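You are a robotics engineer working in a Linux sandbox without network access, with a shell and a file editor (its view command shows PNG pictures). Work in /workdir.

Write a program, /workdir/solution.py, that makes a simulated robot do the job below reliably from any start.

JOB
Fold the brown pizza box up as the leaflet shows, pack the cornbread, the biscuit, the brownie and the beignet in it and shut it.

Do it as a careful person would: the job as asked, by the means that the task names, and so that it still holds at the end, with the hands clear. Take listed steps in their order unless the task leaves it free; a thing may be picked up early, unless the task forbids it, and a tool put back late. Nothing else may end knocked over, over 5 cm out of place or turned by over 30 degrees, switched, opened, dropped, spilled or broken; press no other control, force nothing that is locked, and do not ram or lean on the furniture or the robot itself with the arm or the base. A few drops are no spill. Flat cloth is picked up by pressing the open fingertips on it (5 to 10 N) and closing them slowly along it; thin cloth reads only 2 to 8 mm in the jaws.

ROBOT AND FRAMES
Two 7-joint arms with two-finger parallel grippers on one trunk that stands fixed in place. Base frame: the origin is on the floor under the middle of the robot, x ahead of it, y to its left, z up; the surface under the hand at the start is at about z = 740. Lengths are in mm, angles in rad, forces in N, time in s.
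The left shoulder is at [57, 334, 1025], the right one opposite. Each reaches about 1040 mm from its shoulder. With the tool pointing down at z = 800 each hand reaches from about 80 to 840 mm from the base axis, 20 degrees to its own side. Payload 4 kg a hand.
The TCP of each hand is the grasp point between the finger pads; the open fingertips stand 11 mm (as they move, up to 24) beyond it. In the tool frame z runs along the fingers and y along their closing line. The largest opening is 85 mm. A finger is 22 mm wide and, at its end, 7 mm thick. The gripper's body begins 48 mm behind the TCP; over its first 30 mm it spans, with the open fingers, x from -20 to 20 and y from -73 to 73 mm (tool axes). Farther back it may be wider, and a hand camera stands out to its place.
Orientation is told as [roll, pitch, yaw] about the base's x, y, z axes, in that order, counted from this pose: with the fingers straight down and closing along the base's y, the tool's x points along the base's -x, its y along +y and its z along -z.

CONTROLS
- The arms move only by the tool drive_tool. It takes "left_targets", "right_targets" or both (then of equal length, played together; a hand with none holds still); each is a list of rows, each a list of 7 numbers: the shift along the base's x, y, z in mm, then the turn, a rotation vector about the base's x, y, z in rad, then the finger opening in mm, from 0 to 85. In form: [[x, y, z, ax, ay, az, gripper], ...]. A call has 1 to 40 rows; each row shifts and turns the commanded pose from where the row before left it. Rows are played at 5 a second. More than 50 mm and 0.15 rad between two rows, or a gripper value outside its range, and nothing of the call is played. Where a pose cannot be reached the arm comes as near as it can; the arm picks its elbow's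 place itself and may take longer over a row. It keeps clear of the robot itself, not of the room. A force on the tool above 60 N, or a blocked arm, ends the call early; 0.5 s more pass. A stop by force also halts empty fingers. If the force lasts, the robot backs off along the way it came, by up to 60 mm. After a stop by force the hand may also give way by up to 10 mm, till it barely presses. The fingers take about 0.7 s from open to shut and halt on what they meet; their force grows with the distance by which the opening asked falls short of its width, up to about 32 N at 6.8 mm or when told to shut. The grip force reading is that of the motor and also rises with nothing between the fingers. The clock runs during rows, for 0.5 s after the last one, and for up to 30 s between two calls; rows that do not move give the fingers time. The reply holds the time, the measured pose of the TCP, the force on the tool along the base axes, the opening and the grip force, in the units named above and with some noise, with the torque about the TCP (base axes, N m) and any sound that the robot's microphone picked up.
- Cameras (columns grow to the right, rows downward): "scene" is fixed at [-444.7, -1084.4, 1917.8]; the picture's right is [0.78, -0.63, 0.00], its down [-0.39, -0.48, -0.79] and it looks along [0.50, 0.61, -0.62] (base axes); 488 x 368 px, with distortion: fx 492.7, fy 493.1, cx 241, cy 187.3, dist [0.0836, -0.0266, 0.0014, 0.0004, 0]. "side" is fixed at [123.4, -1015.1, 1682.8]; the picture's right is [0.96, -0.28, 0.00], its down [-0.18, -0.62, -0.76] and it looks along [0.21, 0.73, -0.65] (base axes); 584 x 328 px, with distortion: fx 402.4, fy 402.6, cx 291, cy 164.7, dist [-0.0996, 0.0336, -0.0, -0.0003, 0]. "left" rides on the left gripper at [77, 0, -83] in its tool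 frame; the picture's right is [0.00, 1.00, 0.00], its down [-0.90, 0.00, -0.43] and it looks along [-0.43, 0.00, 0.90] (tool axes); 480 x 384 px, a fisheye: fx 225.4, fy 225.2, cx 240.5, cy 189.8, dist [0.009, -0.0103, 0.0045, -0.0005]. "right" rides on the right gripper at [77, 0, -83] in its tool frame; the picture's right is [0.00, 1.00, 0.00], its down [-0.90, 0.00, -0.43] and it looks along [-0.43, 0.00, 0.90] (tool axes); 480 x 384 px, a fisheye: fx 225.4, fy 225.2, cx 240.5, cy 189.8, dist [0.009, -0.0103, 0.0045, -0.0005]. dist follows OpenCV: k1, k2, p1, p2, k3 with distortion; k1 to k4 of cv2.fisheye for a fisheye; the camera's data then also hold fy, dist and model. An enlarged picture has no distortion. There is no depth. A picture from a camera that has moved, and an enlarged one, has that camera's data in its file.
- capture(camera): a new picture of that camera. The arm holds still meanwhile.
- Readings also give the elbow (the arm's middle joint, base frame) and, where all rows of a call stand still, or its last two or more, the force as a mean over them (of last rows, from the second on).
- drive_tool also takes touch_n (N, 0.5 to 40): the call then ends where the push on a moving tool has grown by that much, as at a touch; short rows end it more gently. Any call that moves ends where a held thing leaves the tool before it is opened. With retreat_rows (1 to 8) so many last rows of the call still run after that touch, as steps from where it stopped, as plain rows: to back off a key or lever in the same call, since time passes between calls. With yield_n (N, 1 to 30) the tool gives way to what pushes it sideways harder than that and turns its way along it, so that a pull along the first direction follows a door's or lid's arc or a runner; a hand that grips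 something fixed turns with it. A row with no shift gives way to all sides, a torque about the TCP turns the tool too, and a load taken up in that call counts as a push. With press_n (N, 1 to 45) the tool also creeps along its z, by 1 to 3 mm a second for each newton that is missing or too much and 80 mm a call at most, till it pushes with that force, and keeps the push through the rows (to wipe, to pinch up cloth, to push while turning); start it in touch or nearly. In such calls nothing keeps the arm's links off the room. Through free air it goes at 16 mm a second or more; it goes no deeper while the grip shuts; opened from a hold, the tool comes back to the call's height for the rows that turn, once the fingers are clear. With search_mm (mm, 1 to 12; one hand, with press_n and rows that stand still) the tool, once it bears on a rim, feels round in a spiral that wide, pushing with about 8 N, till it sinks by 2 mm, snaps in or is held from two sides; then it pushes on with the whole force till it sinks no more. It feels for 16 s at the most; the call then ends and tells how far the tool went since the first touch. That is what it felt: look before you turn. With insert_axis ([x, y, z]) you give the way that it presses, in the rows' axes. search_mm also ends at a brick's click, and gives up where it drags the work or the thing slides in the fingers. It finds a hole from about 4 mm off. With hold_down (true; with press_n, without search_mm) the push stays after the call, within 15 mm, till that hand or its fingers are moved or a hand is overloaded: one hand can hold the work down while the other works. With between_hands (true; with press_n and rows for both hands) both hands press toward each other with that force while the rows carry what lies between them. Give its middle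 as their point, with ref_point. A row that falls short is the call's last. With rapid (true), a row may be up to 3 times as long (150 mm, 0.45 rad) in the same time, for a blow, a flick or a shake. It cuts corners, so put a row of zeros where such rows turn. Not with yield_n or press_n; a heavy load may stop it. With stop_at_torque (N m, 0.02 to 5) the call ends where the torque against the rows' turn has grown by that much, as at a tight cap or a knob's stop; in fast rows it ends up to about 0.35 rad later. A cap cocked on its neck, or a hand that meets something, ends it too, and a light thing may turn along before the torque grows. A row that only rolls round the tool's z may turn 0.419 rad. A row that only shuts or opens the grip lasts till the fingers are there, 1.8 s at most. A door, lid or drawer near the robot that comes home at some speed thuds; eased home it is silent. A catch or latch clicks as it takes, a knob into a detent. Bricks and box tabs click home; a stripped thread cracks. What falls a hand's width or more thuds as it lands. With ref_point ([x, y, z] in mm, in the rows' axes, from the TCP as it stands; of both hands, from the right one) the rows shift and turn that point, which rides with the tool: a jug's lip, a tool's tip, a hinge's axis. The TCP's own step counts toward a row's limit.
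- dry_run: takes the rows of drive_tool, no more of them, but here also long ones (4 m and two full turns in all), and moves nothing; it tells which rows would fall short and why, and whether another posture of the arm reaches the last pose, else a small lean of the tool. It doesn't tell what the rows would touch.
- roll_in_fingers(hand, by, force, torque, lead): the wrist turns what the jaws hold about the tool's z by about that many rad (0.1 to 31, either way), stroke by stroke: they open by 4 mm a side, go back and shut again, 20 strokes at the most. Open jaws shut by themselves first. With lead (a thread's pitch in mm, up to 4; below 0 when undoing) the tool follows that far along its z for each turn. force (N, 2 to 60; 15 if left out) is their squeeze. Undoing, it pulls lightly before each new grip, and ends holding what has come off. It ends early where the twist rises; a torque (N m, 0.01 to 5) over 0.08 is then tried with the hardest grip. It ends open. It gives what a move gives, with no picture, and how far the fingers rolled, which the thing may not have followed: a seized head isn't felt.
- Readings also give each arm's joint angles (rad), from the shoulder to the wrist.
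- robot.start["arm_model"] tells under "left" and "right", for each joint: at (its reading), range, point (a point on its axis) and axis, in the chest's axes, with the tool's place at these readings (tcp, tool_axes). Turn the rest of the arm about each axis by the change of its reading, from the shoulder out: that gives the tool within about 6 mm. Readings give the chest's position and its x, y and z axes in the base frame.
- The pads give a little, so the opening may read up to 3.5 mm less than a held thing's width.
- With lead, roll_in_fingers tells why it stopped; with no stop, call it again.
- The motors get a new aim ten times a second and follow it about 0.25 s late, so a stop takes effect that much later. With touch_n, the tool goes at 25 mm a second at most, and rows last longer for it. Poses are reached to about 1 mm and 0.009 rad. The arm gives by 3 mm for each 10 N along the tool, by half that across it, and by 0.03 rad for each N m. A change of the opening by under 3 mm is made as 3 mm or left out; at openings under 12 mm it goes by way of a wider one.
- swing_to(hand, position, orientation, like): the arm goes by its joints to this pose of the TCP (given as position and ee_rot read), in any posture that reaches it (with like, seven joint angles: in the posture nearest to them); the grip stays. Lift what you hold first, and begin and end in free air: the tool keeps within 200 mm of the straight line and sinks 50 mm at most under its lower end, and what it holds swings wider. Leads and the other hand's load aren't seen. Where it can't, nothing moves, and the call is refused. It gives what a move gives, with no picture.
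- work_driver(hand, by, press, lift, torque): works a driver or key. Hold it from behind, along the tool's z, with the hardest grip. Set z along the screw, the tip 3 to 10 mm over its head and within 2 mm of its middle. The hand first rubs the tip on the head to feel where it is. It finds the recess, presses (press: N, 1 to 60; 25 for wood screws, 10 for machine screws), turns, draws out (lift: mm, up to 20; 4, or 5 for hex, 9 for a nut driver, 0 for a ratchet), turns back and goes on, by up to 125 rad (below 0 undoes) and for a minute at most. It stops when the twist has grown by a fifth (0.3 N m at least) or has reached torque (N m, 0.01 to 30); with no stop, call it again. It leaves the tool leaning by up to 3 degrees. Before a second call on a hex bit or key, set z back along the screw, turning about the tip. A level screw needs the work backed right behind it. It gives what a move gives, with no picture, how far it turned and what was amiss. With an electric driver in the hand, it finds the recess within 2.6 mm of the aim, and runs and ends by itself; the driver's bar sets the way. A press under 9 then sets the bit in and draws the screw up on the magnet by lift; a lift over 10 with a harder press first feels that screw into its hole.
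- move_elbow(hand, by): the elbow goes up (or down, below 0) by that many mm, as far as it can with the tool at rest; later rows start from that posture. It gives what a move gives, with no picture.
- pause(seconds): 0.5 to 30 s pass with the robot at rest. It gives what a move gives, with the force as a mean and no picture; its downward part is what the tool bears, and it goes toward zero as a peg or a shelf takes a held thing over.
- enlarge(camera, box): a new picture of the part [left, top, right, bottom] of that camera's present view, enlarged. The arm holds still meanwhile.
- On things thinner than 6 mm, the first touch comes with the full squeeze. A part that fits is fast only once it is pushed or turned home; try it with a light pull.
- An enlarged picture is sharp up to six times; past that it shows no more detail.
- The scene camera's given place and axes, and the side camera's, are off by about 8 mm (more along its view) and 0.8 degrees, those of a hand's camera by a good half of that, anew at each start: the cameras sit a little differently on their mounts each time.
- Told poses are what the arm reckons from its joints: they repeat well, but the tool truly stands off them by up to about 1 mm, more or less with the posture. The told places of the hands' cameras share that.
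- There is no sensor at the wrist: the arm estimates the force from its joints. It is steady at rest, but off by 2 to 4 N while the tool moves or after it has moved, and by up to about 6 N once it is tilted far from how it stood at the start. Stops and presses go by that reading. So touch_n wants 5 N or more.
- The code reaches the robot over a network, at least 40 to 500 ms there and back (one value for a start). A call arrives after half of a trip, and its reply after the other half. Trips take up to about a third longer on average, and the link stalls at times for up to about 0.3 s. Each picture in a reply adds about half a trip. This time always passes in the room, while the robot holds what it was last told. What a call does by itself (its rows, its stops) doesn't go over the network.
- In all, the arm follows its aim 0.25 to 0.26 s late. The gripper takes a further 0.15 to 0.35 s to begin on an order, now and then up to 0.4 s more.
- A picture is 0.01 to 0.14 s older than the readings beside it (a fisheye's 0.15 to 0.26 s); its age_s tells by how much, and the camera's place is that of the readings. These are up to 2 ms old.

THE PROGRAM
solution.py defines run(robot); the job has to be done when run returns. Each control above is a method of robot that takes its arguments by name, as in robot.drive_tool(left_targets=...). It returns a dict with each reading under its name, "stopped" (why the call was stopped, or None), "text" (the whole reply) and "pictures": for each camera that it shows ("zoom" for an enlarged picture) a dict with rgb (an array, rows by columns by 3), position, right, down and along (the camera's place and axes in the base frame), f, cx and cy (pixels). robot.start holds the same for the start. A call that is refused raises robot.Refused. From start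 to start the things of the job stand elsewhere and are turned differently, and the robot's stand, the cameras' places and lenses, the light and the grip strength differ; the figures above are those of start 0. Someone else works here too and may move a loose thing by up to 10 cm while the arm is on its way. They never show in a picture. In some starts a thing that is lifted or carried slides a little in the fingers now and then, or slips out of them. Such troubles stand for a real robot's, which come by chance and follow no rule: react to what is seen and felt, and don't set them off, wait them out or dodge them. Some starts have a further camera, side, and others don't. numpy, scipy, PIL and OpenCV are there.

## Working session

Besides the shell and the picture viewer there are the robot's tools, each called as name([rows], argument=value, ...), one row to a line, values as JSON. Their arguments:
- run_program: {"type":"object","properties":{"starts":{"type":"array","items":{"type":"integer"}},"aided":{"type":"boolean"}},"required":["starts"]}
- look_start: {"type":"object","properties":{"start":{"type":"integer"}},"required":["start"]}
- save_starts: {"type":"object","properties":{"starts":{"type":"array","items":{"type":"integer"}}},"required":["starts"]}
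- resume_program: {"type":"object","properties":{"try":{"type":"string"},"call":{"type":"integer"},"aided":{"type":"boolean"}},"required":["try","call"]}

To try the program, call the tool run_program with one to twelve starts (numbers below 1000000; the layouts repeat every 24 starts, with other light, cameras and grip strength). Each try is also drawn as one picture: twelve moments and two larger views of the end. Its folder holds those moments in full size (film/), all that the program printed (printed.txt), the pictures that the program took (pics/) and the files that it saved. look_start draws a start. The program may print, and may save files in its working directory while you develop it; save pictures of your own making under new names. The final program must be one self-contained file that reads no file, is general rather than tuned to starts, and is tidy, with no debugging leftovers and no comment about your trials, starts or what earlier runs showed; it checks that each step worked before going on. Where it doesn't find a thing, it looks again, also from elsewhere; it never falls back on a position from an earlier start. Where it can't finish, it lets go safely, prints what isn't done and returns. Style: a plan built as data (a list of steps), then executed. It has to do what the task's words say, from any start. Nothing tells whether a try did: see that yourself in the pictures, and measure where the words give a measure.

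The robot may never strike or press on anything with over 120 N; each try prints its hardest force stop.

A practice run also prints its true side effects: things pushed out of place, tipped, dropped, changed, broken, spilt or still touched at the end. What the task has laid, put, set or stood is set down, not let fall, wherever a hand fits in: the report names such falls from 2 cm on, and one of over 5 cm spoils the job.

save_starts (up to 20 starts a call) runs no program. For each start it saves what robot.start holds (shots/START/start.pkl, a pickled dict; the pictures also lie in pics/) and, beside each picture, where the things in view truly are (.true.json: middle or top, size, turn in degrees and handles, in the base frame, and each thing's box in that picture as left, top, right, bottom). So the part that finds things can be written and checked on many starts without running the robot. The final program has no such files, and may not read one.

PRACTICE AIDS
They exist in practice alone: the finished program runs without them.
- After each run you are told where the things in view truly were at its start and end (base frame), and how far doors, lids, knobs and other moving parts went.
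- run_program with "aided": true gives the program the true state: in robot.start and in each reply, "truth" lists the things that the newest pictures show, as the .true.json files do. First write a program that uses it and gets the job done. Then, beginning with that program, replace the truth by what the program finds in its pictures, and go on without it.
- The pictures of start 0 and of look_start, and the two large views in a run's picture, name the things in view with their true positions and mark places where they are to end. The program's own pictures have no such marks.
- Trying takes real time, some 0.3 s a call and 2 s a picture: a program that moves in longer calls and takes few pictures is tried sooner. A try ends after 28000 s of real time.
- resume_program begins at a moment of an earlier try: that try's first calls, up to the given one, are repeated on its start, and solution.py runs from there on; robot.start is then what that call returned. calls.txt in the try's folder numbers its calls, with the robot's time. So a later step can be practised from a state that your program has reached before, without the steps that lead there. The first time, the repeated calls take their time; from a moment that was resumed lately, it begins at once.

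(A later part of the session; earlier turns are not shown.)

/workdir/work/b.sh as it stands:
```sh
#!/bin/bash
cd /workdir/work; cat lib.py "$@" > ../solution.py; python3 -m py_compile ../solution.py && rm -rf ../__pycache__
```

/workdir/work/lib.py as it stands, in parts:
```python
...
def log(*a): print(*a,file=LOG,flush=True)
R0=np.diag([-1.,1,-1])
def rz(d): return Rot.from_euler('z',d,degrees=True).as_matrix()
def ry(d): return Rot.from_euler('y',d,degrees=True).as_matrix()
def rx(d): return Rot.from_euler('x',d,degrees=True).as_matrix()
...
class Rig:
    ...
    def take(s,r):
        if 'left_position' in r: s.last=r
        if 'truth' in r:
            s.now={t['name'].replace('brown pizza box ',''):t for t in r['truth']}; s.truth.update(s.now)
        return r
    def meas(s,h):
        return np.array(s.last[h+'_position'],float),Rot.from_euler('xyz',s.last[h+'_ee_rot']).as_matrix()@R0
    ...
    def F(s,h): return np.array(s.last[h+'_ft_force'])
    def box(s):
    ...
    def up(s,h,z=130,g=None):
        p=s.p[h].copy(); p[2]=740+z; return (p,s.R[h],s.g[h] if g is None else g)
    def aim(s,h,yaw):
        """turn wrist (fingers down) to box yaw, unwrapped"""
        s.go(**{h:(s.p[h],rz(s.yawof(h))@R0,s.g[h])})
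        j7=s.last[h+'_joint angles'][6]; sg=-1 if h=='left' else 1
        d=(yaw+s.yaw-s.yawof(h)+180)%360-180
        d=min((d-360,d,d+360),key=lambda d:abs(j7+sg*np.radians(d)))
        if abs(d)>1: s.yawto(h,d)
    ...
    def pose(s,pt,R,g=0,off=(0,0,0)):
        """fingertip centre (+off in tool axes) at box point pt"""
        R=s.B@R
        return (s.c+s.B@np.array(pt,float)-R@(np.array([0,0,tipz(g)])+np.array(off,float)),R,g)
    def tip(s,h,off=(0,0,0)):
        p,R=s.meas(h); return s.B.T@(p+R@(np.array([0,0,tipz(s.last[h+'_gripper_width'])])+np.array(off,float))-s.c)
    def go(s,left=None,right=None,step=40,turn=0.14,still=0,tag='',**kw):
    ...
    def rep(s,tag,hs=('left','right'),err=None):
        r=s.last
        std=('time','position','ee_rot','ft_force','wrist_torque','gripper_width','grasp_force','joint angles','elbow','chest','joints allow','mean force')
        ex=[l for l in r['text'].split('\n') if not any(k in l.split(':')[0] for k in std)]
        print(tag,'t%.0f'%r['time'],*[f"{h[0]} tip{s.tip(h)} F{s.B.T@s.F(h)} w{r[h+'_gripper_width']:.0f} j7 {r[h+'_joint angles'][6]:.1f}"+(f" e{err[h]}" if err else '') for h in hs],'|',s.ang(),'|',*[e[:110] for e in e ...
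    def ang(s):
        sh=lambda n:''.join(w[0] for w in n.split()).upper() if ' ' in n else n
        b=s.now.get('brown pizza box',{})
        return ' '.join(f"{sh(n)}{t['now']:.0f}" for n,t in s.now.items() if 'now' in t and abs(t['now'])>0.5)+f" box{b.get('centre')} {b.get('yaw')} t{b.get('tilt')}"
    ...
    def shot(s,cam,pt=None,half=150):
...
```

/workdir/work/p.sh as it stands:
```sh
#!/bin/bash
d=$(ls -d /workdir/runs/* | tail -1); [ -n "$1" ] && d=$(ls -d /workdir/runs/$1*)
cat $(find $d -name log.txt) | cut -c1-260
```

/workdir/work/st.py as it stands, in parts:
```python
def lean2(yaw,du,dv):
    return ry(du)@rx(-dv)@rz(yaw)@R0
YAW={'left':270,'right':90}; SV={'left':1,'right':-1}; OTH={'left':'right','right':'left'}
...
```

```bash
cd /workdir; work/p.sh
```

```text
pre t47 l tip[-114.6   42.2   99.4] F[-0.4 -0.4 -0.1] w0 j7 -1.7 e[48.1 43.8 -0.7] [-3.7  1.7  2.8] r tip[122.4 -65.   99.9] F[-0.7  0.7 -0.9] w0 j7 -1.2 e[-39.7 -65.5  -0.1] [ 1.3 -0.1  2.3] |  box[469.0, -208.0, 742.0] 172.0 t0 | left hand out of reach, appr
0 -1 3 in[R-0 L0 F-3,3 e-2.0,1.2] z3[R-0 L0 F-2,2 e-2.1,1.2] z7[R-0 L0 F-3,4 e-2.4,1.6] z13[R-0 L0 F-3,3 e-2.8,2.8] [469.0, -207.0, 755.0] 172.0
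0 -1 5 in[R-0 L0 F-6,4 e-3.3,3.1] z3[R-0 L0 F-6,4 e-3.6,2.9] z7[R-0 L0 F-7,5 e-3.8,3.4] z13[R0 L0 F-8,6 e-4.8,4.4] [470.0, -207.0, 755.0] 172.0
0 -1 7 in[R0 L0 F-8,6 e-5.5,5.0] z3[R0 L0 F-8,6 e-5.3,4.7] z7[R0 L0 F-8,6 e-5.6,5.1] z13[R0 L0 F-9,8 e-6.7,5.9] [469.0, -206.0, 755.0] 172.0
0 -1 10 in[R0 L0 F-13,10 e-7.8,6.9] z3[R0 L1 F-13,11 e-7.7,7.3] z7[R1 L1 F-12,11 e-7.8,7.8] z13[R2 L2 F-12,12 e-8.8,8.6] [470.0, -206.0, 754.0] 172.0
0 -3 5 in[R1 L1 F-6,4 e-3.7,3.4] z3[R1 L1 F-5,4 e-4.3,2.9] z7[R1 L1 F-5,4 e-4.0,3.5] z13[R1 L1 F-6,5 e-5.7,3.6] [470.0, -204.0, 754.0] 171.0
0 -3 7 in[R1 L1 F-9,8 e-5.3,5.2] z3[R1 L1 F-6,6 e-5.6,4.8] z7[R1 L1 F-6,6 e-5.7,5.1] z13[R1 L1 F-8,7 e-7.1,5.4] [470.0, -202.0, 754.0] 171.0
4 -1 5 in[R1 L1 F-6,3 e-3.5,2.9] z3[R1 L1 F-5,3 e-3.5,2.5] z7[R1 L1 F-6,5 e-4.3,2.8] z13[R1 L1 F-8,5 e-4.8,4.1] [470.0, -202.0, 752.0] 170.0
4 -1 7 in[R0 L1 F-9,6 e-5.3,4.8] z3[R0 L1 F-8,6 e-5.7,4.1] z7[R0 L1 F-8,7 e-5.7,4.6] z13[R0 L1 F-8,8 e-6.7,5.1] [469.0, -202.0, 753.0] 170.0
-4 -1 5 in[R0 L0 F-7,5 e-3.3,4.0] z3[R0 L0 F-7,5 e-4.2,2.9] z7[R0 L0 F-6,4 e-4.2,3.4] z13[R0 L0 F-8,7 e-5.5,3.9] [469.0, -201.0, 753.0] 170.0
-4 -1 7 in[R0 L0 F-10,6 e-5.4,5.2] z3[R0 L0 F-8,7 e-5.9,4.6] z7[R0 L0 F-9,6 e-5.8,5.1] z13[R0 L0 F-10,9 e-6.8,6.0] [469.0, -199.0, 753.0] 170.0
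 t140 l tip[-158.4    0.5    8.8] F[ 0.3 -0.2 -0.1] w0 j7 -1.7 e[-0.1  0.6  2.4] [-0.2 10.4  0.2] r tip[156.4  -1.2  10.6] F[-0.8 -0.6  0. ] w0 j7 -1.4 e[-2.  -1.2  4.2] [  0.  -10.8   0. ] | LFE1 RFE1 box[471.0, -198.0, 742.0] 170.0 t0 | left hand out of reac
10 -1 7 in[R-0 L-0 F-4,4 e-1.0,3.0] z3[R-0 L-0 F-1,0 e0.3,0.2] z7[R-0 L-0 F-0,-0 e0.4,0.4] z13[R-0 L-0 F-1,0 e0.2,0.6] [472.0, -198.0, 742.0] 170.0
0 1 5 in[R-0 L-0 F0,-1 e0.8,0.8] z3[R-0 L-0 F1,-2 e0.2,0.5] z7[R-0 L-0 F0,-1 e0.3,0.9] z13[R-0 L-0 F-0,-0 e0.4,0.6] [470.0, -198.0, 742.0] 170.0
```

```bash
cd /workdir; cat > work/e10.py <<'EOF'
def run(robot):
    g=Rig(robot); g.shot('right'); g.box()
    for s in (1,-1):
        h='right' if s>0 else 'left'; o=OTH[h]; y=YAW[h]; sy=-SV[h]*s
        name='left side' if s>0 else 'right side'
        V=10*SV[h]
        R=lean2(y,0,0); off=(0,7*sy,0)
        P=lambda u,z:g.pose((s*u,V,z),R,0,off)
        hp=(-s*20,-V); RH=lean2(YAW[o],0,22*SV[o])
        g.go(**{h:P(150,90),o:g.pose((*hp,90),RH,0)},tag='pre')
        for ov,zz in ((7,-1),(10,-1),(13,-1),(16,-1),(13,-3)):
            g.box()
            g.go(**{h:P(147,12),o:g.pose((*hp,14),RH,0)})
            g.go(**{h:P(147,zz),o:g.pose((*hp,-9),RH,0)},step=4)
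            def short(tag):
                e=g.B.T@(g.meas(h)[0]-g.p[h]); F=g.B.T@g.F(h)
                return f" {tag}[{g.truth[name]['now']:.0f} F{F[0]:.0f},{F[2]:.0f} e{e[0]:.1f},{e[2]:.1f}]"
            g.go(**{h:P(141-ov,zz)},step=3); t=short('in')
            for z in (3,7,11,15):
                g.go(**{h:P(86.5+np.sqrt(54.5**2-z**2)-ov,z)},step=2); t+=short(f'z{z}')
            log(s,ov,zz,t,g.truth['brown pizza box']['centre'],g.truth['brown pizza box']['yaw'],f"H{g.F(o)[2]:.0f}")
            g.go(**{h:P(150,15)},step=5); g.go(**{o:g.up(o,14)})
            log('   after',g.ang())
        g.go(**{h:g.up(h,90),o:g.up(o,90)})
EOF
work/b.sh st.py e10.py
```

```text
(no output)
```

resume_program(try="013_start9", call=20, aided=true)

```text
start 9: the program ran to its end; ended at 170 s after 95 calls; force stops 0; side effects: none; picture: runs/015_start9/film.png
truly, at the start (base frame, mm): brown pizza box middle [463.0, -234.0, 741.0], turned 155.0 degrees; cornbread middle [398.0, 188.0, 764.0], turned -89.0 degrees; brown pizza box inside top [462.0, -235.0, 743.0], turned 155.0 degrees; biscuit middle [394.0, 104.0, 765.0], turned -93.0 degrees; brownie middle [483.0, 184.0, 762.0], turned -96.0 degrees; beignet middle [479.0, 99.0, 764.0], turned -86.0 degrees; brown pizza box right side middle [360.0, -185.0, 741.0], turned to -0.0 degrees (shut 90.0, open 0.0); blue serving board middle [438.0, 144.0, 745.0], turned -93.0 degrees; brown pizza box right front ear middle [410.0, -79.0, 741.0], turned to -0.0 degrees (shut 90.0, open 0.0); brown pizza box front wall middle [514.0, -126.0, 741.0], turned to -0.0 degrees (shut 90.0, open 0.0); box leaflet middle [639.0, 285.0, 873.0], turned -90.0 degrees; brown pizza box wall top middle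 [527.0, -98.0, 741.0], turned to -0.0 degrees (shut 90.0, open 0.0); brown pizza box inner wall middle [540.0, -71.0, 741.0], turned to -0.0 degrees (shut 90.0, open 0.0); brown pizza box right back ear middle [310.0, -291.0, 741.0], turned to 0.0 degrees (shut 90.0, open 0.0); brown pizza box back wall middle [412.0, -342.0, 741.0], turned to -0.0 degrees (shut 90.0, open 0.0); brown pizza box left side middle [566.0, -283.0, 741.0], turned to -0.0 degrees (shut 90.0, open 0.0)
truly, at the end (base frame, mm): brown pizza box middle [474.0, -214.0, 741.0], turned 171.0 degrees; cornbread middle [398.0, 188.0, 764.0], turned -89.0 degrees; brown pizza box inside top [474.0, -216.0, 743.0], turned 171.0 degrees; biscuit middle [394.0, 104.0, 765.0], turned -93.0 degrees; brownie middle [483.0, 184.0, 762.0], turned -96.0 degrees; brown pizza box right side middle [361.0, -196.0, 742.0], turned to 0.0 degrees (shut 90.0, open 0.0); brown pizza box left side middle [587.0, -232.0, 743.0], turned to 4.0 degrees (shut 90.0, open 0.0); brown pizza box back wall middle [456.0, -332.0, 742.0], turned to 0.0 degrees (shut 90.0, open 0.0); brown pizza box right front ear middle [380.0, -80.0, 742.0], turned to 0.1 degrees (shut 90.0, open 0.0); brown pizza box left back ear middle [568.0, -348.0, 743.0], turned to 0.0 degrees (shut 90.0, open 0.0); brown pizza box right back ear middle [343.0, -312.0, 742.0], turned to 0.1 degrees (shut 90.0, open 0.0); brown pizza box front wall middle [493.0, -96.0, 742.0], turned to 0.0 degrees (shut 90.0, open 0.0); brown pizza box left front ear middle [605.0, -115.0, 743.0], turned to 0.0 degrees (shut 90.0, open 0.0); brown pizza box wall top middle [498.0, -66.0, 742.0], turned to 0.4 degrees (shut 90.0, open 0.0); brown pizza box inner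 wall middle [502.0, -35.0, 742.0], turned to 0.0 degrees (shut 90.0, open 0.0); brown pizza box lid middle [438.0, -444.0, 742.0], turned to -0.0 degrees (shut 90.0, open 0.0)
truly, parts that move: brown pizza box right side turns from 90 (shut) to 0 (open) degrees: -0 at the start, -0 to 13.3 on the way, 0 at the end; brown pizza box right front ear turns from 90 (shut) to 0 (open) degrees: -0 at the start, -0 to 0.1 on the way, 0.1 at the end; brown pizza box front wall turns from 90 (shut) to 0 (open) degrees: -0 at the start, -0 to 0.2 on the way, 0 at the end; brown pizza box wall top turns from 90 (shut) to 0 (open) degrees: -0 at the start, -0 to 0.5 on the way, 0.4 at the end; brown pizza box inner wall turns from 90 (shut) to 0 (open) degrees: -0 at the start, -0 to -0 on the way, 0 at the end; brown pizza box right back ear turns from 90 (shut) to 0 (open) degrees: 0 at the start, 0 to 0.1 on the way, 0.1 at the end; brown pizza box back wall turns from 90 (shut) to 0 (open) degrees: -0 at the start, -0 to 0.2 on the way, 0 at the end; brown pizza box left side turns from 90 (shut) to 0 (open) degrees: -0 at the start, -0 to 18.4 on the way, 4 at the end
```

```bash
cd /workdir; work/p.sh
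```

```text
pre t47 l tip[-20.3   9.7  89.3] F[-0.7  0.2  0. ] w0 j7 -1.5 e[-0.1 -0.3 -0.7] [-0.   0.3 -0.2] r tip[156.3 -11.9  91. ] F[-0.6 -0.1 -1.5] w0 j7 -1.3 e[-0.5 -2.   1. ] [ 0.2  0.4 -0. ] |  box[469.0, -208.0, 742.0] 172.0 t0 |
1 7 -1  in[-0 F1,3 e0.5,3.4] z3[0 F-1,-0 e-0.9,0.0] z7[0 F-0,0 e-0.0,0.4] z11[0 F-1,-1 e-0.4,0.4] z15[0 F-1,0 e-0.9,-0.5] [470.0, -208.0, 741.0] 172.0 H21
   after  box[470.0, -208.0, 741.0] 172.0 t0
1 10 -1  in[1 F11,0 e6.9,1.7] z3[5 F11,-1 e6.2,0.7] z7[8 F11,-1 e6.3,-0.2] z11[13 F12,-2 e6.1,0.1] z15[17 F11,-2 e6.1,0.1] [469.0, -209.0, 741.0] 172.0 H22
   after LS2 box[469.0, -209.0, 741.0] 172.0 t0
1 13 -1  in[3 F15,1 e9.1,1.8] z3[7 F14,-0 e8.2,1.6] z7[10 F12,-2 e7.9,0.0] z11[14 F14,-1 e7.7,0.3] z15[18 F13,-0 e7.9,0.0] [467.0, -210.0, 741.0] 171.0 H22
   after LS4 box[467.0, -210.0, 741.0] 171.0 t0
1 16 -1  in[3 F11,-0 e7.7,0.9] z3[6 F11,-0 e7.5,-0.2] z7[11 F9,-1 e7.4,0.0] z11[14 F11,-1 e7.0,-1.1] z15[18 F10,-2 e7.3,-1.6] [462.0, -211.0, 741.0] 170.0 H21
   after LS4 box[464.0, -211.0, 741.0] 171.0 t0
1 13 -3  in[3 F15,2 e11.0,2.4] z3[5 F7,-1 e5.6,-1.2] z7[9 F6,-2 e5.3,-1.9] z11[13 F7,-2 e5.5,-1.9] z15[17 F8,-3 e5.6,-2.6] [459.0, -211.0, 741.0] 170.0 H20
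   after LS4 box[461.0, -211.0, 741.0] 171.0 t0
pre t108 l tip[-156.9   10.    90.9] F[ 0.3 -1.5  0.9] w0 j7 -1.8 e[ 0.1 -0.   0.9] [ 0.  -0.1  0.2] r tip[ 21.5 -12.7  88.3] F[-1.3  0.1  0.2] w0 j7 -0.8 e[ 1.5 -2.7 -1.7] [ 0.  -0.1  0.1] | LS4 box[461.0, -211.0, 741.0] 171.0 t0 |
-1 7 -1  in[0 F-2,2 e-0.9,2.5] z3[0 F0,-0 e-0.2,-0.1] z7[0 F0,-0 e-0.3,-0.1] z11[0 F1,1 e-0.3,-1.2] z15[0 F-0,1 e-0.1,-0.7] [461.0, -211.0, 741.0] 171.0 H37
   after LS4 box[461.0, -211.0, 741.0] 171.0 t0
-1 10 -1  in[0 F-10,2 e-6.6,-0.4] z3[2 F-10,-2 e-6.2,-2.1] z7[7 F-7,-4 e-5.9,-2.1] z11[10 F-8,-4 e-5.9,-2.9] z15[0 F-1,-0 e-1.6,-0.7] [464.0, -211.0, 741.0] 171.0 H36
   after LS4 box[464.0, -211.0, 741.0] 171.0 t0
-1 13 -1  in[0 F-13,5 e-8.6,-0.3] z3[1 F-10,-1 e-7.7,-2.9] z7[5 F-9,-2 e-7.3,-3.7] z11[9 F-10,-2 e-7.2,-4.2] z15[13 F-10,-3 e-6.9,-3.7] [468.0, -211.0, 741.0] 171.0 H34
   after LS4 box[468.0, -211.0, 741.0] 171.0 t0
-1 16 -1  in[0 F-14,5 e-9.1,-0.3] z3[0 F-14,0 e-9.0,-4.3] z7[4 F-13,-1 e-8.9,-4.5] z11[8 F-13,-2 e-8.6,-4.3] z15[12 F-12,-3 e-8.8,-4.6] [473.0, -212.0, 741.0] 171.0 H33
   after LS4 box[473.0, -212.0, 741.0] 171.0 t0
-1 13 -3  in[0 F-15,10 e-9.6,1.7] z3[0 F-11,0 e-8.6,-3.8] z7[4 F-10,-0 e-8.5,-4.4] z11[8 F-10,-1 e-8.4,-4.8] z15[12 F-9,-3 e-8.5,-5.0] [476.0, -213.0, 741.0] 171.0 H31
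   after LS4 box[476.0, -213.0, 741.0] 171.0 t0
```

```bash
cd /workdir; cat > work/e11.py <<'EOF'
def run(robot):
    g=Rig(robot); g.shot('right'); g.box()
    for s in (1,-1):
        h='right' if s>0 else 'left'; o=OTH[h]; y=YAW[h]; sy=-SV[h]*s
        name='left side' if s>0 else 'right side'
        V=10*SV[h]
        R=lean2(y,0,0); off=(0,7*sy,0)
        P=lambda u,z:g.pose((s*u,V,z),R,0,off)
        hp=(-s*20,-V); RH=lean2(YAW[o],0,22*SV[o])
        def short(tag):
            t=g.tip(h,off); F=g.B.T@g.F(h)
            return f" {tag}[{abs(t[0]):.1f},{t[2]:.1f} F{F[0]:.0f},{F[2]:.0f}]"
        for zz,fine in ((-1,1),(-1,0),(-4,1),(-4,0)):
            g.go(**{h:P(150,90),o:g.pose((*hp,90),RH,0)})
            g.box()
            g.go(**{h:P(147,12),o:g.pose((*hp,14),RH,0)}); t=short('z12')
            g.go(**{h:P(147,zz),o:g.pose((*hp,-9),RH,0)},step=4); t+=short('dn')
            if fine:
                g.take(g.r.pause(seconds=1)); t+=short('p')
                for u in (143,140,137,134): g.go(**{h:P(u,zz)},step=3); t+=short(f'u{u}')
            else:
                g.go(**{h:P(134,zz)},step=3); t+=short('in')
            log(s,zz,t)
            g.go(**{h:P(150,zz)},step=5); g.go(**{h:g.up(h,90),o:g.up(o,90)})
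EOF
work/b.sh st.py e11.py
```

```text
(no output)
```

resume_program(try="013_start9", call=20, aided=true)

```text
start 9: the program ran to its end; ended at 125 s after 65 calls; force stops 0; side effects: none; picture: runs/016_start9/film.png
truly, at the start (base frame, mm): brown pizza box middle [463.0, -234.0, 741.0], turned 155.0 degrees; cornbread middle [398.0, 188.0, 764.0], turned -89.0 degrees; brown pizza box inside top [462.0, -235.0, 743.0], turned 155.0 degrees; biscuit middle [394.0, 104.0, 765.0], turned -93.0 degrees; brownie middle [483.0, 184.0, 762.0], turned -96.0 degrees; beignet middle [479.0, 99.0, 764.0], turned -86.0 degrees; brown pizza box right side middle [360.0, -185.0, 741.0], turned to -0.0 degrees (shut 90.0, open 0.0); blue serving board middle [438.0, 144.0, 745.0], turned -93.0 degrees; brown pizza box right front ear middle [410.0, -79.0, 741.0], turned to -0.0 degrees (shut 90.0, open 0.0); brown pizza box front wall middle [514.0, -126.0, 741.0], turned to -0.0 degrees (shut 90.0, open 0.0); box leaflet middle [639.0, 285.0, 873.0], turned -90.0 degrees; brown pizza box wall top middle [527.0, -98.0, 741.0], turned to -0.0 degrees (shut 90.0, open 0.0); brown pizza box inner wall middle [540.0, -71.0, 741.0], turned to -0.0 degrees (shut 90.0, open 0.0); brown pizza box right back ear middle [310.0, -291.0, 741.0], turned to 0.0 degrees (shut 90.0, open 0.0); brown pizza box back wall middle [412.0, -342.0, 741.0], turned to -0.0 degrees (shut 90.0, open 0.0); brown pizza box left side middle [566.0, -283.0, 741.0], turned to -0.0 degrees (shut 90.0, open 0.0)
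truly, at the end (base frame, mm): brown pizza box middle [470.0, -211.0, 741.0], turned 172.0 degrees; cornbread middle [398.0, 188.0, 764.0], turned -89.0 degrees; brown pizza box inside top [470.0, -212.0, 743.0], turned 172.0 degrees; biscuit middle [394.0, 104.0, 765.0], turned -93.0 degrees; brownie middle [483.0, 184.0, 762.0], turned -96.0 degrees; brown pizza box right side middle [357.0, -195.0, 742.0], turned to 0.2 degrees (shut 90.0, open 0.0); brown pizza box left side middle [583.0, -227.0, 742.0], turned to 0.2 degrees (shut 90.0, open 0.0); brown pizza box back wall middle [454.0, -329.0, 742.0], turned to 0.0 degrees (shut 90.0, open 0.0); brown pizza box right front ear middle [374.0, -78.0, 742.0], turned to 0.0 degrees (shut 90.0, open 0.0); brown pizza box left back ear middle [567.0, -343.0, 742.0], turned to 0.1 degrees (shut 90.0, open 0.0); brown pizza box right back ear middle [341.0, -311.0, 742.0], turned to 0.1 degrees (shut 90.0, open 0.0); brown pizza box front wall middle [487.0, -92.0, 741.0], turned to -0.0 degrees (shut 90.0, open 0.0); brown pizza box left front ear middle [600.0, -110.0, 742.0], turned to 0.0 degrees (shut 90.0, open 0.0); brown pizza box wall top middle [491.0, -62.0, 742.0], turned to 0.4 degrees (shut 90.0, open 0.0); brown pizza box inner wall middle [496.0, -32.0, 742.0], turned to 0.0 degrees (shut 90.0, open 0.0); brown pizza box lid middle [438.0, -442.0, 742.0], turned to -0.0 degrees (shut 90.0, open 0.0)
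truly, parts that move: brown pizza box right side turns from 90 (shut) to 0 (open) degrees: -0 at the start, -0 to 0.2 on the way, 0.2 at the end; brown pizza box right front ear turns from 90 (shut) to 0 (open) degrees: -0 at the start, -0 to -0 on the way, 0 at the end; brown pizza box front wall turns from 90 (shut) to 0 (open) degrees: -0 at the start, -0 to -0 on the way, -0 at the end; brown pizza box wall top turns from 90 (shut) to 0 (open) degrees: -0 at the start, -0 to 0.5 on the way, 0.4 at the end; brown pizza box inner wall turns from 90 (shut) to 0 (open) degrees: -0 at the start, -0 to -0 on the way, 0 at the end; brown pizza box right back ear turns from 90 (shut) to 0 (open) degrees: 0 at the start, 0 to 0.1 on the way, 0.1 at the end; brown pizza box back wall turns from 90 (shut) to 0 (open) degrees: -0 at the start, -0 to 0.1 on the way, 0 at the end; brown pizza box left side turns from 90 (shut) to 0 (open) degrees: -0 at the start, -0 to 2.2 on the way, 0.2 at the end
```

```bash
cd /workdir; work/p.sh
```

```text
1 -1  z12[145.9,12.4 F-1,-0] dn[145.8,-0.3 F-1,-1] p[145.9,-0.2 F-1,-1] u143[142.3,-0.7 F-1,-0] u140[140.3,-0.5 F3,0] u137[139.8,-0.2 F8,-1] u134[139.2,0.4 F11,-1]
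1 -1  z12[145.8,12.3 F-1,-0] dn[146.4,-0.6 F-1,-0] in[139.3,1.5 F10,-1]
1 -4  z12[146.3,11.0 F-1,0] dn[146.1,-0.7 F-2,7] p[146.1,-0.7 F-2,8] u143[145.6,-0.8 F3,6] u140[142.4,-0.5 F1,5] u137[140.4,-0.7 F3,4] u134[139.6,-0.8 F7,4]
1 -4  z12[147.0,11.4 F-1,0] dn[146.2,-0.8 F-3,7] in[139.7,-0.9 F7,3]
-1 -1  z12[146.9,12.5 F0,0] dn[147.0,-1.1 F1,1] p[147.0,-0.6 F1,1] u143[143.7,-0.6 F1,0] u140[140.2,-1.0 F0,1] u137[138.2,0.9 F-2,4] u134[134.3,1.6 F-1,4]
-1 -1  z12[146.7,12.0 F1,1] dn[147.5,-1.1 F0,1] in[138.2,-1.1 F-7,2]
-1 -4  z12[146.9,11.8 F2,-0] dn[147.2,-1.5 F1,5] p[147.2,-1.5 F0,6] u143[145.6,-1.4 F-4,7] u140[141.9,-1.3 F-4,7] u137[139.9,-1.3 F-5,8] u134[139.6,-1.4 F-9,9]
-1 -4  z12[146.4,11.8 F1,2] dn[146.9,-1.2 F1,8] in[139.2,-1.7 F-9,9]
```

```bash
cd /workdir
cat > work/st2.py <<'EOF'
def lean2(yaw,du,dv):
    return ry(du)@rx(-dv)@rz(yaw)@R0
YAW={'left':270,'right':90}; SV={'left':1,'right':-1}; OTH={'left':'right','right':'left'}
SH={'left':np.array([60,330,1025.]),'right':np.array([60,-330,1025.])}
def reach(g,h,pts,R,lo=290,hi=700):
    for _ in range(40):
        W=[g.c+g.B@(np.array(p)-R[:,2]*334)-SH[h] for p in pts]; d=[np.linalg.norm(w) for w in W]
        if max(d)>hi: e=-W[np.argmax(d)]
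        elif min(d)<lo: e=W[np.argmin(d)]
        else: break
        e=g.B.T@e; ax=np.cross([0,0,1],e); R=Rot.from_rotvec(ax/np.linalg.norm(ax)*np.radians(1)).as_matrix()@R
    return R
def shift(g,h,d):
    return (g.p[h]+g.B@np.array(d,float),g.R[h],g.g[h])
def press(g,o,force,other={}):
    """holder stands 12 mm over the card"""
    f0=g.F(o)[2]
    g.go(**{o:shift(g,o,(0,0,-20))},**other,step=4)
    for _ in range(2):
        f=g.F(o)[2]-f0; e=g.meas(o)[0][2]-g.p[o][2]
        if abs(f-force)<4: break
        k=np.clip(f/max(e,2),1.2,3)
        g.go(**{o:shift(g,o,(0,0,-np.clip((force-f)/k,-10,12)))},step=4)
def drag(g,x,y,yaw=0,pl=(0,120),pr=(0,-230),depth=6):
    RL=g.B@lean2(270-g.yaw,0,12); RR=g.B@lean2(90-g.yaw,0,-5)
    PP=lambda z:dict(left=g.pose((*pl,z),g.B.T@RL,0),right=g.pose((*pr,z),g.B.T@RR,0))
    g.go(**PP(60)); g.go(**PP(12)); g.go(**PP(3-depth),step=4)
    c0,y0=g.c.copy(),g.yaw; W={'left':[],'right':[]}
    for t in np.linspace(0,1,7)[1:]:
        g.c=c0+t*(np.array([x,y,740.])-c0); g.yaw=y0+t*(yaw-y0); g.B=rz(g.yaw)
        for h,p in PP(3-depth).items(): W[h].append(p)
    g.go(**W,step=8)
    g.go(**PP(60),tag='dragged'); g.box()
def side(g,s,pk=146,ov=13):
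    h='right' if s>0 else 'left'; o=OTH[h]; V=10*SV[h]; y=YAW[h]
    off=(0,-7*SV[h]*s,0); L=54.5
    P=lambda u,z,dv=0:g.pose((s*u,V,z),lean2(y,2*s,dv*SV[h]),0,off)
    hp=(-s*20,-V); RH=reach(g,o,[(*hp,0)],lean2(YAW[o],0,24*SV[o]))
    g.go(**{h:P(149,90),o:g.pose((*hp,90),RH,0)})
    g.go(**{h:P(148,12),o:g.pose((*hp,18),RH,0)})
    press(g,o,35,{h:P(148,-4.5)})
    g.go(**{h:P(141-ov,-4.5),o:shift(g,o,(4*s,0,0))},step=3,tag='in')
    def at(a):
        t=np.radians(a); dv=np.interp(a,[35,110],[0,18])
        if a<=90: return P(86.5+L*np.cos(t)-np.interp(a,[30,60,90],[ov,0,-5]),L*np.sin(t)-np.interp(a,[0,25,90],[0,2,12]),dv)
        r=L-12; k=np.interp(a,[90,130],[5,1.5])
        return P(86.5+r*np.cos(t)+k*np.sin(t),r*np.sin(t)-k*np.cos(t),dv)
    g.go(**{h:[at(a) for a in range(0,31,5)]},step=3,tag='a30')
    g.go(**{h:[at(a) for a in range(35,61,5)]},step=6,tag='a60')
    g.go(**{h:[at(a) for a in range(70,91,10)]},step=10,tag='a90')
    g.go(**{h:[at(a) for a in np.linspace(100,pk,6)]},step=10)
    g.take(g.r.pause(seconds=8)); g.rep('pk',[h])
    g.go(**{h:[at(a) for a in np.linspace(pk,90,5)]+[P(125,45,18),P(125,90,18)]},step=15)
    g.go(**{o:g.up(o,90)},tag='free'); g.box()
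def ear(g,su,sv,peak=145):
    h='left' if sv>0 else 'right'
    R=reach(g,h,[(su*125,sv*135,22),(su*40,sv*60,22)],lean2(YAW[h],0,8*sv)); r=45; z=22
    def P(a,z=z,extra=0):
        a=np.radians(a); d=np.array([-np.sin(a),np.cos(a)]); n=np.array([np.cos(a),np.sin(a)])
        sup=max(7*abs(n[0])+11*abs(n[1]),13.5*abs(n[0])+7.5*abs(n[1]))+1.5+extra
        q=np.array([86.5,88.3])+d*r+n*sup
        return g.pose((su*q[0],sv*q[1],z),R,0)
    g.go(**{h:[P(0,100,22),P(0,z,22)]})
    g.go(**{h:[P(a) for a in range(0,peak+1,10)]},step=10)
    g.take(g.r.pause(seconds=8)); g.rep('epk',[h])
    g.go(**{h:[P(a) for a in range(peak,59,-15)]+[P(60,100)]},step=15)
def ears(g,sv):
    h='left' if sv>0 else 'right'; o=OTH[h]
    RH=reach(g,o,[(0,-40*sv,0)],lean2(YAW[o],0,15*SV[o]))
    g.go(**{h:g.pose((0,130*sv,100),lean2(YAW[h],0,8*sv),0),o:g.pose((0,-40*sv,90),RH,0)})
    g.go(**{o:g.pose((0,-40*sv,18),RH,0)}); press(g,o,25)
    ear(g,1,sv); ear(g,-1,sv)
    g.go(**{o:g.up(o,120)},tag='ears'); g.box()
EOF
cat > work/e12.py <<'EOF'
def run(robot):
    g=Rig(robot); g.shot('right'); g.box()
    drag(g,465,-200); drag(g,465,-200)
    side(g,1); side(g,-1)
    ears(g,-1); ears(g,1)
    g.go(left=g.pose((0,200,120),lean2(270,0,0),0)); g.aim('left',180)
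    g.shot('left'); g.box(); g.rep('ready')
EOF
work/b.sh st2.py e12.py
```

```text
(no output)
```

resume_program(try="013_start9", call=20, aided=true)

```text
start 9: the program ran to its end; ended at 203 s after 66 calls; force stops 0; side effects: none; picture: runs/017_start9/film.png
truly, at the start (base frame, mm): brown pizza box middle [463.0, -234.0, 741.0], turned 155.0 degrees; cornbread middle [398.0, 188.0, 764.0], turned -89.0 degrees; brown pizza box inside top [462.0, -235.0, 743.0], turned 155.0 degrees; biscuit middle [394.0, 104.0, 765.0], turned -93.0 degrees; brownie middle [483.0, 184.0, 762.0], turned -96.0 degrees; beignet middle [479.0, 99.0, 764.0], turned -86.0 degrees; brown pizza box right side middle [360.0, -185.0, 741.0], turned to -0.0 degrees (shut 90.0, open 0.0); blue serving board middle [438.0, 144.0, 745.0], turned -93.0 degrees; brown pizza box right front ear middle [410.0, -79.0, 741.0], turned to -0.0 degrees (shut 90.0, open 0.0); brown pizza box front wall middle [514.0, -126.0, 741.0], turned to -0.0 degrees (shut 90.0, open 0.0); box leaflet middle [639.0, 285.0, 873.0], turned -90.0 degrees; brown pizza box wall top middle [527.0, -98.0, 741.0], turned to -0.0 degrees (shut 90.0, open 0.0); brown pizza box inner wall middle [540.0, -71.0, 741.0], turned to -0.0 degrees (shut 90.0, open 0.0); brown pizza box right back ear middle [310.0, -291.0, 741.0], turned to 0.0 degrees (shut 90.0, open 0.0); brown pizza box back wall middle [412.0, -342.0, 741.0], turned to -0.0 degrees (shut 90.0, open 0.0); brown pizza box left side middle [566.0, -283.0, 741.0], turned to -0.0 degrees (shut 90.0, open 0.0)
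truly, at the end (base frame, mm): brown pizza box middle [470.0, -204.0, 741.0], turned 179.0 degrees; cornbread middle [398.0, 188.0, 764.0], turned -89.0 degrees; brown pizza box inside top [470.0, -205.0, 743.0], turned 179.0 degrees; biscuit middle [394.0, 104.0, 765.0], turned -93.0 degrees; brownie middle [483.0, 184.0, 762.0], turned -96.0 degrees; beignet middle [479.0, 99.0, 764.0], turned -86.0 degrees; brown pizza box left back ear middle [531.0, -300.0, 774.0], turned to 77.1 degrees (shut 90.0, open 0.0); brown pizza box back wall middle [468.0, -323.0, 742.0], turned to 0.1 degrees (shut 90.0, open 0.0); brown pizza box left side middle [562.0, -205.0, 769.0], turned to 79.7 degrees (shut 90.0, open 0.0); brown pizza box inner wall middle [474.0, -23.0, 742.0], turned to 0.0 degrees (shut 90.0, open 0.0); brown pizza box wall top middle [473.0, -53.0, 742.0], turned to 0.4 degrees (shut 90.0, open 0.0); brown pizza box front wall middle [473.0, -84.0, 742.0], turned to 0.0 degrees (shut 90.0, open 0.0); brown pizza box left front ear middle [535.0, -111.0, 774.0], turned to 78.6 degrees (shut 90.0, open 0.0); brown pizza box right side middle [357.0, -201.0, 748.0], turned to 13.9 degrees (shut 90.0, open 0.0); brown pizza box right back ear middle [354.0, -319.0, 748.0], turned to 0.1 degrees (shut 90.0, open 0.0); brown pizza box right front ear middle [359.0, -84.0, 748.0], turned to 0.0 degrees (shut 90.0, open 0.0)
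truly, parts that move: brown pizza box right side turns from 90 (shut) to 0 (open) degrees: -0 at the start, -0 to 25.8 on the way, 13.9 at the end; brown pizza box right front ear turns from 90 (shut) to 0 (open) degrees: -0 at the start, -0 to -0 on the way, 0 at the end; brown pizza box front wall turns from 90 (shut) to 0 (open) degrees: -0 at the start, -0 to -0 on the way, 0 at the end; brown pizza box wall top turns from 90 (shut) to 0 (open) degrees: -0 at the start, -0 to 0.5 on the way, 0.4 at the end; brown pizza box inner wall turns from 90 (shut) to 0 (open) degrees: -0 at the start, -0 to -0 on the way, 0 at the end; brown pizza box right back ear turns from 90 (shut) to 0 (open) degrees: 0 at the start, 0 to 0.1 on the way, 0.1 at the end; brown pizza box back wall turns from 90 (shut) to 0 (open) degrees: -0 at the start, -0.1 to 0.1 on the way, 0.1 at the end; brown pizza box left side turns from 90 (shut) to 0 (open) degrees: -0 at the start, -0 to 140 on the way, 79.7 at the end
```

```bash
cd /workdir; work/p.sh; tail -3 $(ls -d runs/* | tail -1)/calls.txt
```

```text
dragged t51 l tip[  0.1 119.8  58.5] F[-0.8  0.4  0.3] w0 j7 -1.4 e[ 0.2 -0.2 -1.5] [0.1 0.3 0.1] r tip[  -1.3 -231.3   59.8] F[-0.9 -0.6 -1.7] w0 j7 -0.5 e[-1.2 -1.3 -0.2] [-0.1  0.2 -0.3] |  box[467.0, -201.0, 742.0] 177.0 t0 |
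dragged t57 l tip[ -0.4 120.3  59.7] F[ 0.3 -0.8 -1.1] w0 j7 -1.4 e[-0.3  0.3 -0.3] [ 0.   0.4 -0. ] r tip[  -0.8 -231.    59.5] F[-1.6  0.  -0.5] w0 j7 -0.5 e[-0.7 -1.1 -0.5] [0.1 0.2 0. ] |  box[467.0, -201.0, 742.0] 179.0 t0 |
in t65 l tip[-19.5   9.    4.9] F[-14.4   9.4  35.8] w0 j7 -1.4 e[-3.2 -0.8 21.6] [-0.6  0.6 -0.3] r tip[145.8 -12.7   0.1] F[18.6  0.5  0.8] w0 j7 -1.2 e[10.2 -2.7  4.9] [-0.1 -1.5 -0.2] | LS1 box[468.0, -202.0, 741.0] 179.0 t0 |
a30 t69 r tip[136.4 -13.1  30. ] F[14.6 -1.6  4.8] w0 j7 -1.2 e[ 8.2 -3.   5.8] [-0.2 -1.2 -0.2] | LS34 box[468.0, -202.0, 741.0] 179.0 t0 |
a60 t71 r tip[124.8 -12.8  43.4] F[ 6.4 -1.1  3.2] w0 j7 -1.1 e[ 3.8 -2.7  3.9] [-0.3 -0.5 -0. ] | LS52 box[468.0, -202.0, 741.0] 179.0 t0 |
a90 t72 r tip[104.3 -12.4  53.3] F[ 6.4 -0.2 15.6] w0 j7 -1.0 e[ 5.4 -2.4 11. ] [ 0.1 -1.1  0. ] | LS76 box[468.0, -202.0, 741.0] 179.0 t0 |
pk t82 r tip[ 61.7 -12.3  29.3] F[ 3.5 -0.5  6.8] w0 j7 -0.8 | LS140 LBE-11 LFE-11 box[468.0, -203.0, 741.0] 179.0 t0 |
free t86 l tip[-16.5  10.4  67.6] F[-0.2 -1.  -1.3] w0 j7 -1.5 e[-0.5  0.4 -0.1] [0.1 0.2 0. ] | LS83 LBE-1 LFE-1 box[469.0, -203.0, 741.0] 179.0 t0 |
in t93 l tip[-145.2    8.7   -1.3] F[-14.6   4.3   9. ] w0 j7 -1.9 e[-9.7 -1.3  3.5] [ 0.   1.2 -0.1] r tip[ 19.6 -11.5   6.1] F[-2.  -0.5 29.5] w0 j7 -0.5 e[ 3.3 -1.6 14.3] [ 0.4 -0.6 -0.2] | LS83 LBE-1 LFE-1 box[470.0, -203.0, 741.0] 179.0 t0 |
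a30 t97 l tip[-137.6    9.1   22.2] F[-14.1   3.8   1.1] w0 j7 -1.9 e[-9.4 -0.9 -2. ] [ 0.   1.3 -0.2] | RS26 LS83 LBE-1 LFE-1 box[471.0, -203.0, 741.0] 179.0 t0 |
a60 t99 l tip[-121.3   10.    38.8] F[-0.5 -1.  -0.3] w0 j7 -1.8 e[-0.4 -0.  -0.8] [0.1 0.3 0.2] | RS14 LS83 LBE-1 LFE-1 box[472.0, -203.0, 741.0] 179.0 t0 |
a90 t100 l tip[-98.6  10.2  41.5] F[-2.  -0.3  1.5] w0 j7 -1.6 e[-0.1  0.2 -0.8] [0.  0.2 0.3] | RS14 LS83 LBE-1 LFE-1 box[472.0, -203.0, 741.0] 179.0 t0 |
pk t110 l tip[-59.4  10.2  24.4] F[ 0.2 -0.4  0.9] w0 j7 -1.5 | RS14 LS83 LBE-1 LFE-1 box[472.0, -203.0, 741.0] 179.0 t0 |
free t114 r tip[ 14.6 -12.3  67.3] F[-1.9 -0.1 -0.8] w0 j7 -0.6 e[-1.4 -2.3 -0.4] [-0.1  0.2 -0.2] | LS83 RS14 LBE-1 LFE-1 box[469.0, -203.0, 741.0] 179.0 t0 |
epk t135 r tip[ 43.  -66.3  22. ] F[-1.9 -1.2 -0.6] w0 j7 -0.8 | LBE131 LS84 LFE-1 RS14 box[470.0, -204.0, 741.0] 179.0 t0 |
epk t153 r tip[-46.3 -66.9  21.6] F[-0.6  0.6 -0.5] w0 j7 -0.6 | LS81 RS14 LBE77 LFE-1 box[470.0, -204.0, 741.0] 179.0 t0 |
ears t157 l tip[ 0.7 40.4 96.3] F[ 0.3  0.5 -0.2] w0 j7 -1.6 e[ 0.8  0.3 -0.1] [0.1 0.2 0.1] | LS81 LFE-1 LBE77 RS14 box[470.0, -203.0, 742.0] 179.0 t0 |
epk t177 l tip[44.8 64.9 20.8] F[-0.3  1.3  0.4] w0 j7 -1.7 | LFE133 LBE77 LS82 RS14 box[470.0, -203.0, 741.0] 179.0 t0 |
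epk t195 l tip[-45.   64.2  21.3] F[ 0.4  0.9 -0.2] w0 j7 -1.6 | LBE77 RS14 LS80 LFE79 box[470.0, -203.0, 741.0] 179.0 t0 |
ears t199 r tip[ -1.6 -41.7  95.5] F[-1.4  0.2  0.2] w0 j7 -0.8 e[-1.6 -1.7 -0.9] [ 0.1  0.1 -0.1] | LBE77 LS80 LFE79 RS14 box[470.0, -204.0, 741.0] 179.0 t0 |
ready t203 l tip[  1.2 199.8 119.7] F[ 0.4 -0.3  0.7] w0 j7 -0.4 r tip[ -2.1 -41.4  96.6] F[-1.7 -0.4 -0.2] w0 j7 -0.8 | LBE77 LS80 LFE79 RS14 box[470.0, -204.0, 741.0] 179.0 t0 |
84 201.0 s drive_tool
85 202.9 s drive_tool
86 203.0 s capture
```

```bash
cd /workdir
python3 - <<'EOF'
s=open('/workdir/work/st2.py').read()
a=s.index("    def at(a):"); b=s.index("def ear(g")
s=s[:a]+'''    g.go(**{h:[P(86.5+L*np.cos(t)-ov*np.cos(t/2),(L-ov*.3)*np.sin(t)) for t in np.radians(range(0,46,5))]},step=5,tag='lift')
    g.go(**{h:[P(150,40),P(153,10),P(153,0)]},step=12,tag='rel')
    def at(a):
        t=np.radians(a); r=L-12; k=np.interp(a,[90,130],[7,1.5])
        return P(86.5+r*np.cos(t)+k*np.sin(t),r*np.sin(t)-k*np.cos(t),np.interp(a,[90,120],[10,18]))
    g.go(**{h:[P(144,0),P(134,0),P(130,10),P(124,20),P(112,32,4)]},step=5,tag='seat')
    g.go(**{h:[P(100,39,8),at(90)]},step=8,tag='a90')
    g.go(**{h:[at(a) for a in np.linspace(100,pk,6)]},step=10)
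    g.take(g.r.pause(seconds=8)); g.rep('pk',[h])
    g.go(**{h:[at(a) for a in np.linspace(pk,90,5)]+[P(125,45,18),P(125,90,18)]},step=15)
    g.go(**{o:g.up(o,90)},tag='free'); g.box()
'''+s[b:]
s=s.replace("pk=146","pk=144")
open('/workdir/work/st2.py','w').write(s)
EOF
cat > work/e12.py <<'EOF'
def run(robot):
    g=Rig(robot); g.shot('right'); g.box()
    drag(g,465,-200); drag(g,465,-200)
    side(g,1); side(g,-1)
    ears(g,-1); ears(g,1)
    g.go(left=g.pose((0,200,120),lean2(270,0,0),0)); g.aim('left',180)
    g.shot('left'); g.box(); g.rep('ready')
    R=lean2(180,0,2); RH=lean2(90,0,-15); ov=10
    P=lambda v,z:g.pose((0,v,z),R,0,(0,7,0))
    g.go(left=P(215,90),right=g.pose((0,-20,90),RH,0))
    g.go(left=P(214,12),right=g.pose((0,-20,18),RH,0))
    press(g,'right',35,dict(left=P(214,-4.5)))
    g.go(left=P(206.5-ov,-4.5),right=shift(g,'right',(0,3,0)),step=3,tag='in')
    for a in range(0,40,8):
        g.go(left=[P(91.5+(115-ov)*np.cos(t),(115-ov*.5)*np.sin(t)) for t in np.radians([a+2,a+4,a+6,a+8])],step=6,tag=f'a{a+8}')
    g.go(left=P(220,75),step=10,tag='rel')
EOF
work/b.sh st2.py e12.py
```

```text
(no output)
```

resume_program(try="013_start9", call=20, aided=true)

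```text
start 9: the program ran to its end; ended at 227 s after 79 calls; force stops 0; side effects: pizza box is still touched; picture: runs/018_start9/film.png
truly, at the start (base frame, mm): brown pizza box middle [463.0, -234.0, 741.0], turned 155.0 degrees; cornbread middle [398.0, 188.0, 764.0], turned -89.0 degrees; brown pizza box inside top [462.0, -235.0, 743.0], turned 155.0 degrees; biscuit middle [394.0, 104.0, 765.0], turned -93.0 degrees; brownie middle [483.0, 184.0, 762.0], turned -96.0 degrees; beignet middle [479.0, 99.0, 764.0], turned -86.0 degrees; brown pizza box right side middle [360.0, -185.0, 741.0], turned to -0.0 degrees (shut 90.0, open 0.0); blue serving board middle [438.0, 144.0, 745.0], turned -93.0 degrees; brown pizza box right front ear middle [410.0, -79.0, 741.0], turned to -0.0 degrees (shut 90.0, open 0.0); brown pizza box front wall middle [514.0, -126.0, 741.0], turned to -0.0 degrees (shut 90.0, open 0.0); box leaflet middle [639.0, 285.0, 873.0], turned -90.0 degrees; brown pizza box wall top middle [527.0, -98.0, 741.0], turned to -0.0 degrees (shut 90.0, open 0.0); brown pizza box inner wall middle [540.0, -71.0, 741.0], turned to -0.0 degrees (shut 90.0, open 0.0); brown pizza box right back ear middle [310.0, -291.0, 741.0], turned to 0.0 degrees (shut 90.0, open 0.0); brown pizza box back wall middle [412.0, -342.0, 741.0], turned to -0.0 degrees (shut 90.0, open 0.0); brown pizza box left side middle [566.0, -283.0, 741.0], turned to -0.0 degrees (shut 90.0, open 0.0)
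truly, at the end (base frame, mm): brown pizza box middle [472.0, -204.0, 741.0], turned 179.0 degrees; cornbread middle [398.0, 188.0, 764.0], turned -89.0 degrees; brown pizza box inside top [472.0, -205.0, 743.0], turned 179.0 degrees; biscuit middle [394.0, 104.0, 765.0], turned -93.0 degrees; brownie middle [483.0, 184.0, 762.0], turned -96.0 degrees; beignet middle [479.0, 99.0, 764.0], turned -86.0 degrees; brown pizza box right back ear middle [406.0, -296.0, 774.0], turned to 78.6 degrees (shut 90.0, open 0.0); brown pizza box left back ear middle [533.0, -299.0, 774.0], turned to 77.4 degrees (shut 90.0, open 0.0); brown pizza box right side middle [380.0, -202.0, 769.0], turned to 78.7 degrees (shut 90.0, open 0.0); brown pizza box back wall middle [469.0, -323.0, 741.0], turned to 0.2 degrees (shut 90.0, open 0.0); brown pizza box left side middle [563.0, -205.0, 769.0], turned to 78.9 degrees (shut 90.0, open 0.0); brown pizza box inner wall middle [475.0, -23.0, 742.0], turned to -1.0 degrees (shut 90.0, open 0.0); brown pizza box wall top middle [474.0, -53.0, 742.0], turned to -0.9 degrees (shut 90.0, open 0.0); brown pizza box right front ear middle [410.0, -109.0, 774.0], turned to 79.0 degrees (shut 90.0, open 0.0); brown pizza box left front ear middle [537.0, -111.0, 774.0], turned to 78.6 degrees (shut 90.0, open 0.0); brown pizza box front wall middle [474.0, -84.0, 742.0], turned to 0.9 degrees (shut 90.0, open 0.0)
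truly, parts that move: brown pizza box right side turns from 90 (shut) to 0 (open) degrees: -0 at the start, -0 to 136.5 on the way, 78.7 at the end; brown pizza box right front ear turns from 90 (shut) to 0 (open) degrees: -0 at the start, -3.8 to 134.3 on the way, 79 at the end; brown pizza box front wall turns from 90 (shut) to 0 (open) degrees: -0 at the start, -0 to 12.3 on the way, 0.9 at the end; brown pizza box wall top turns from 90 (shut) to 0 (open) degrees: -0 at the start, -0.9 to 12.3 on the way, -0.9 at the end; brown pizza box inner wall turns from 90 (shut) to 0 (open) degrees: -0 at the start, -1 to 11.3 on the way, -1 at the end; brown pizza box right back ear turns from 90 (shut) to 0 (open) degrees: 0 at the start, -3.8 to 133.6 on the way, 78.6 at the end; brown pizza box back wall turns from 90 (shut) to 0 (open) degrees: -0 at the start, -0.1 to 0.2 on the way, 0.2 at the end; brown pizza box left side turns from 90 (shut) to 0 (open) degrees: -0 at the start, -0 to 138.9 on the way, 78.9 at the end
```

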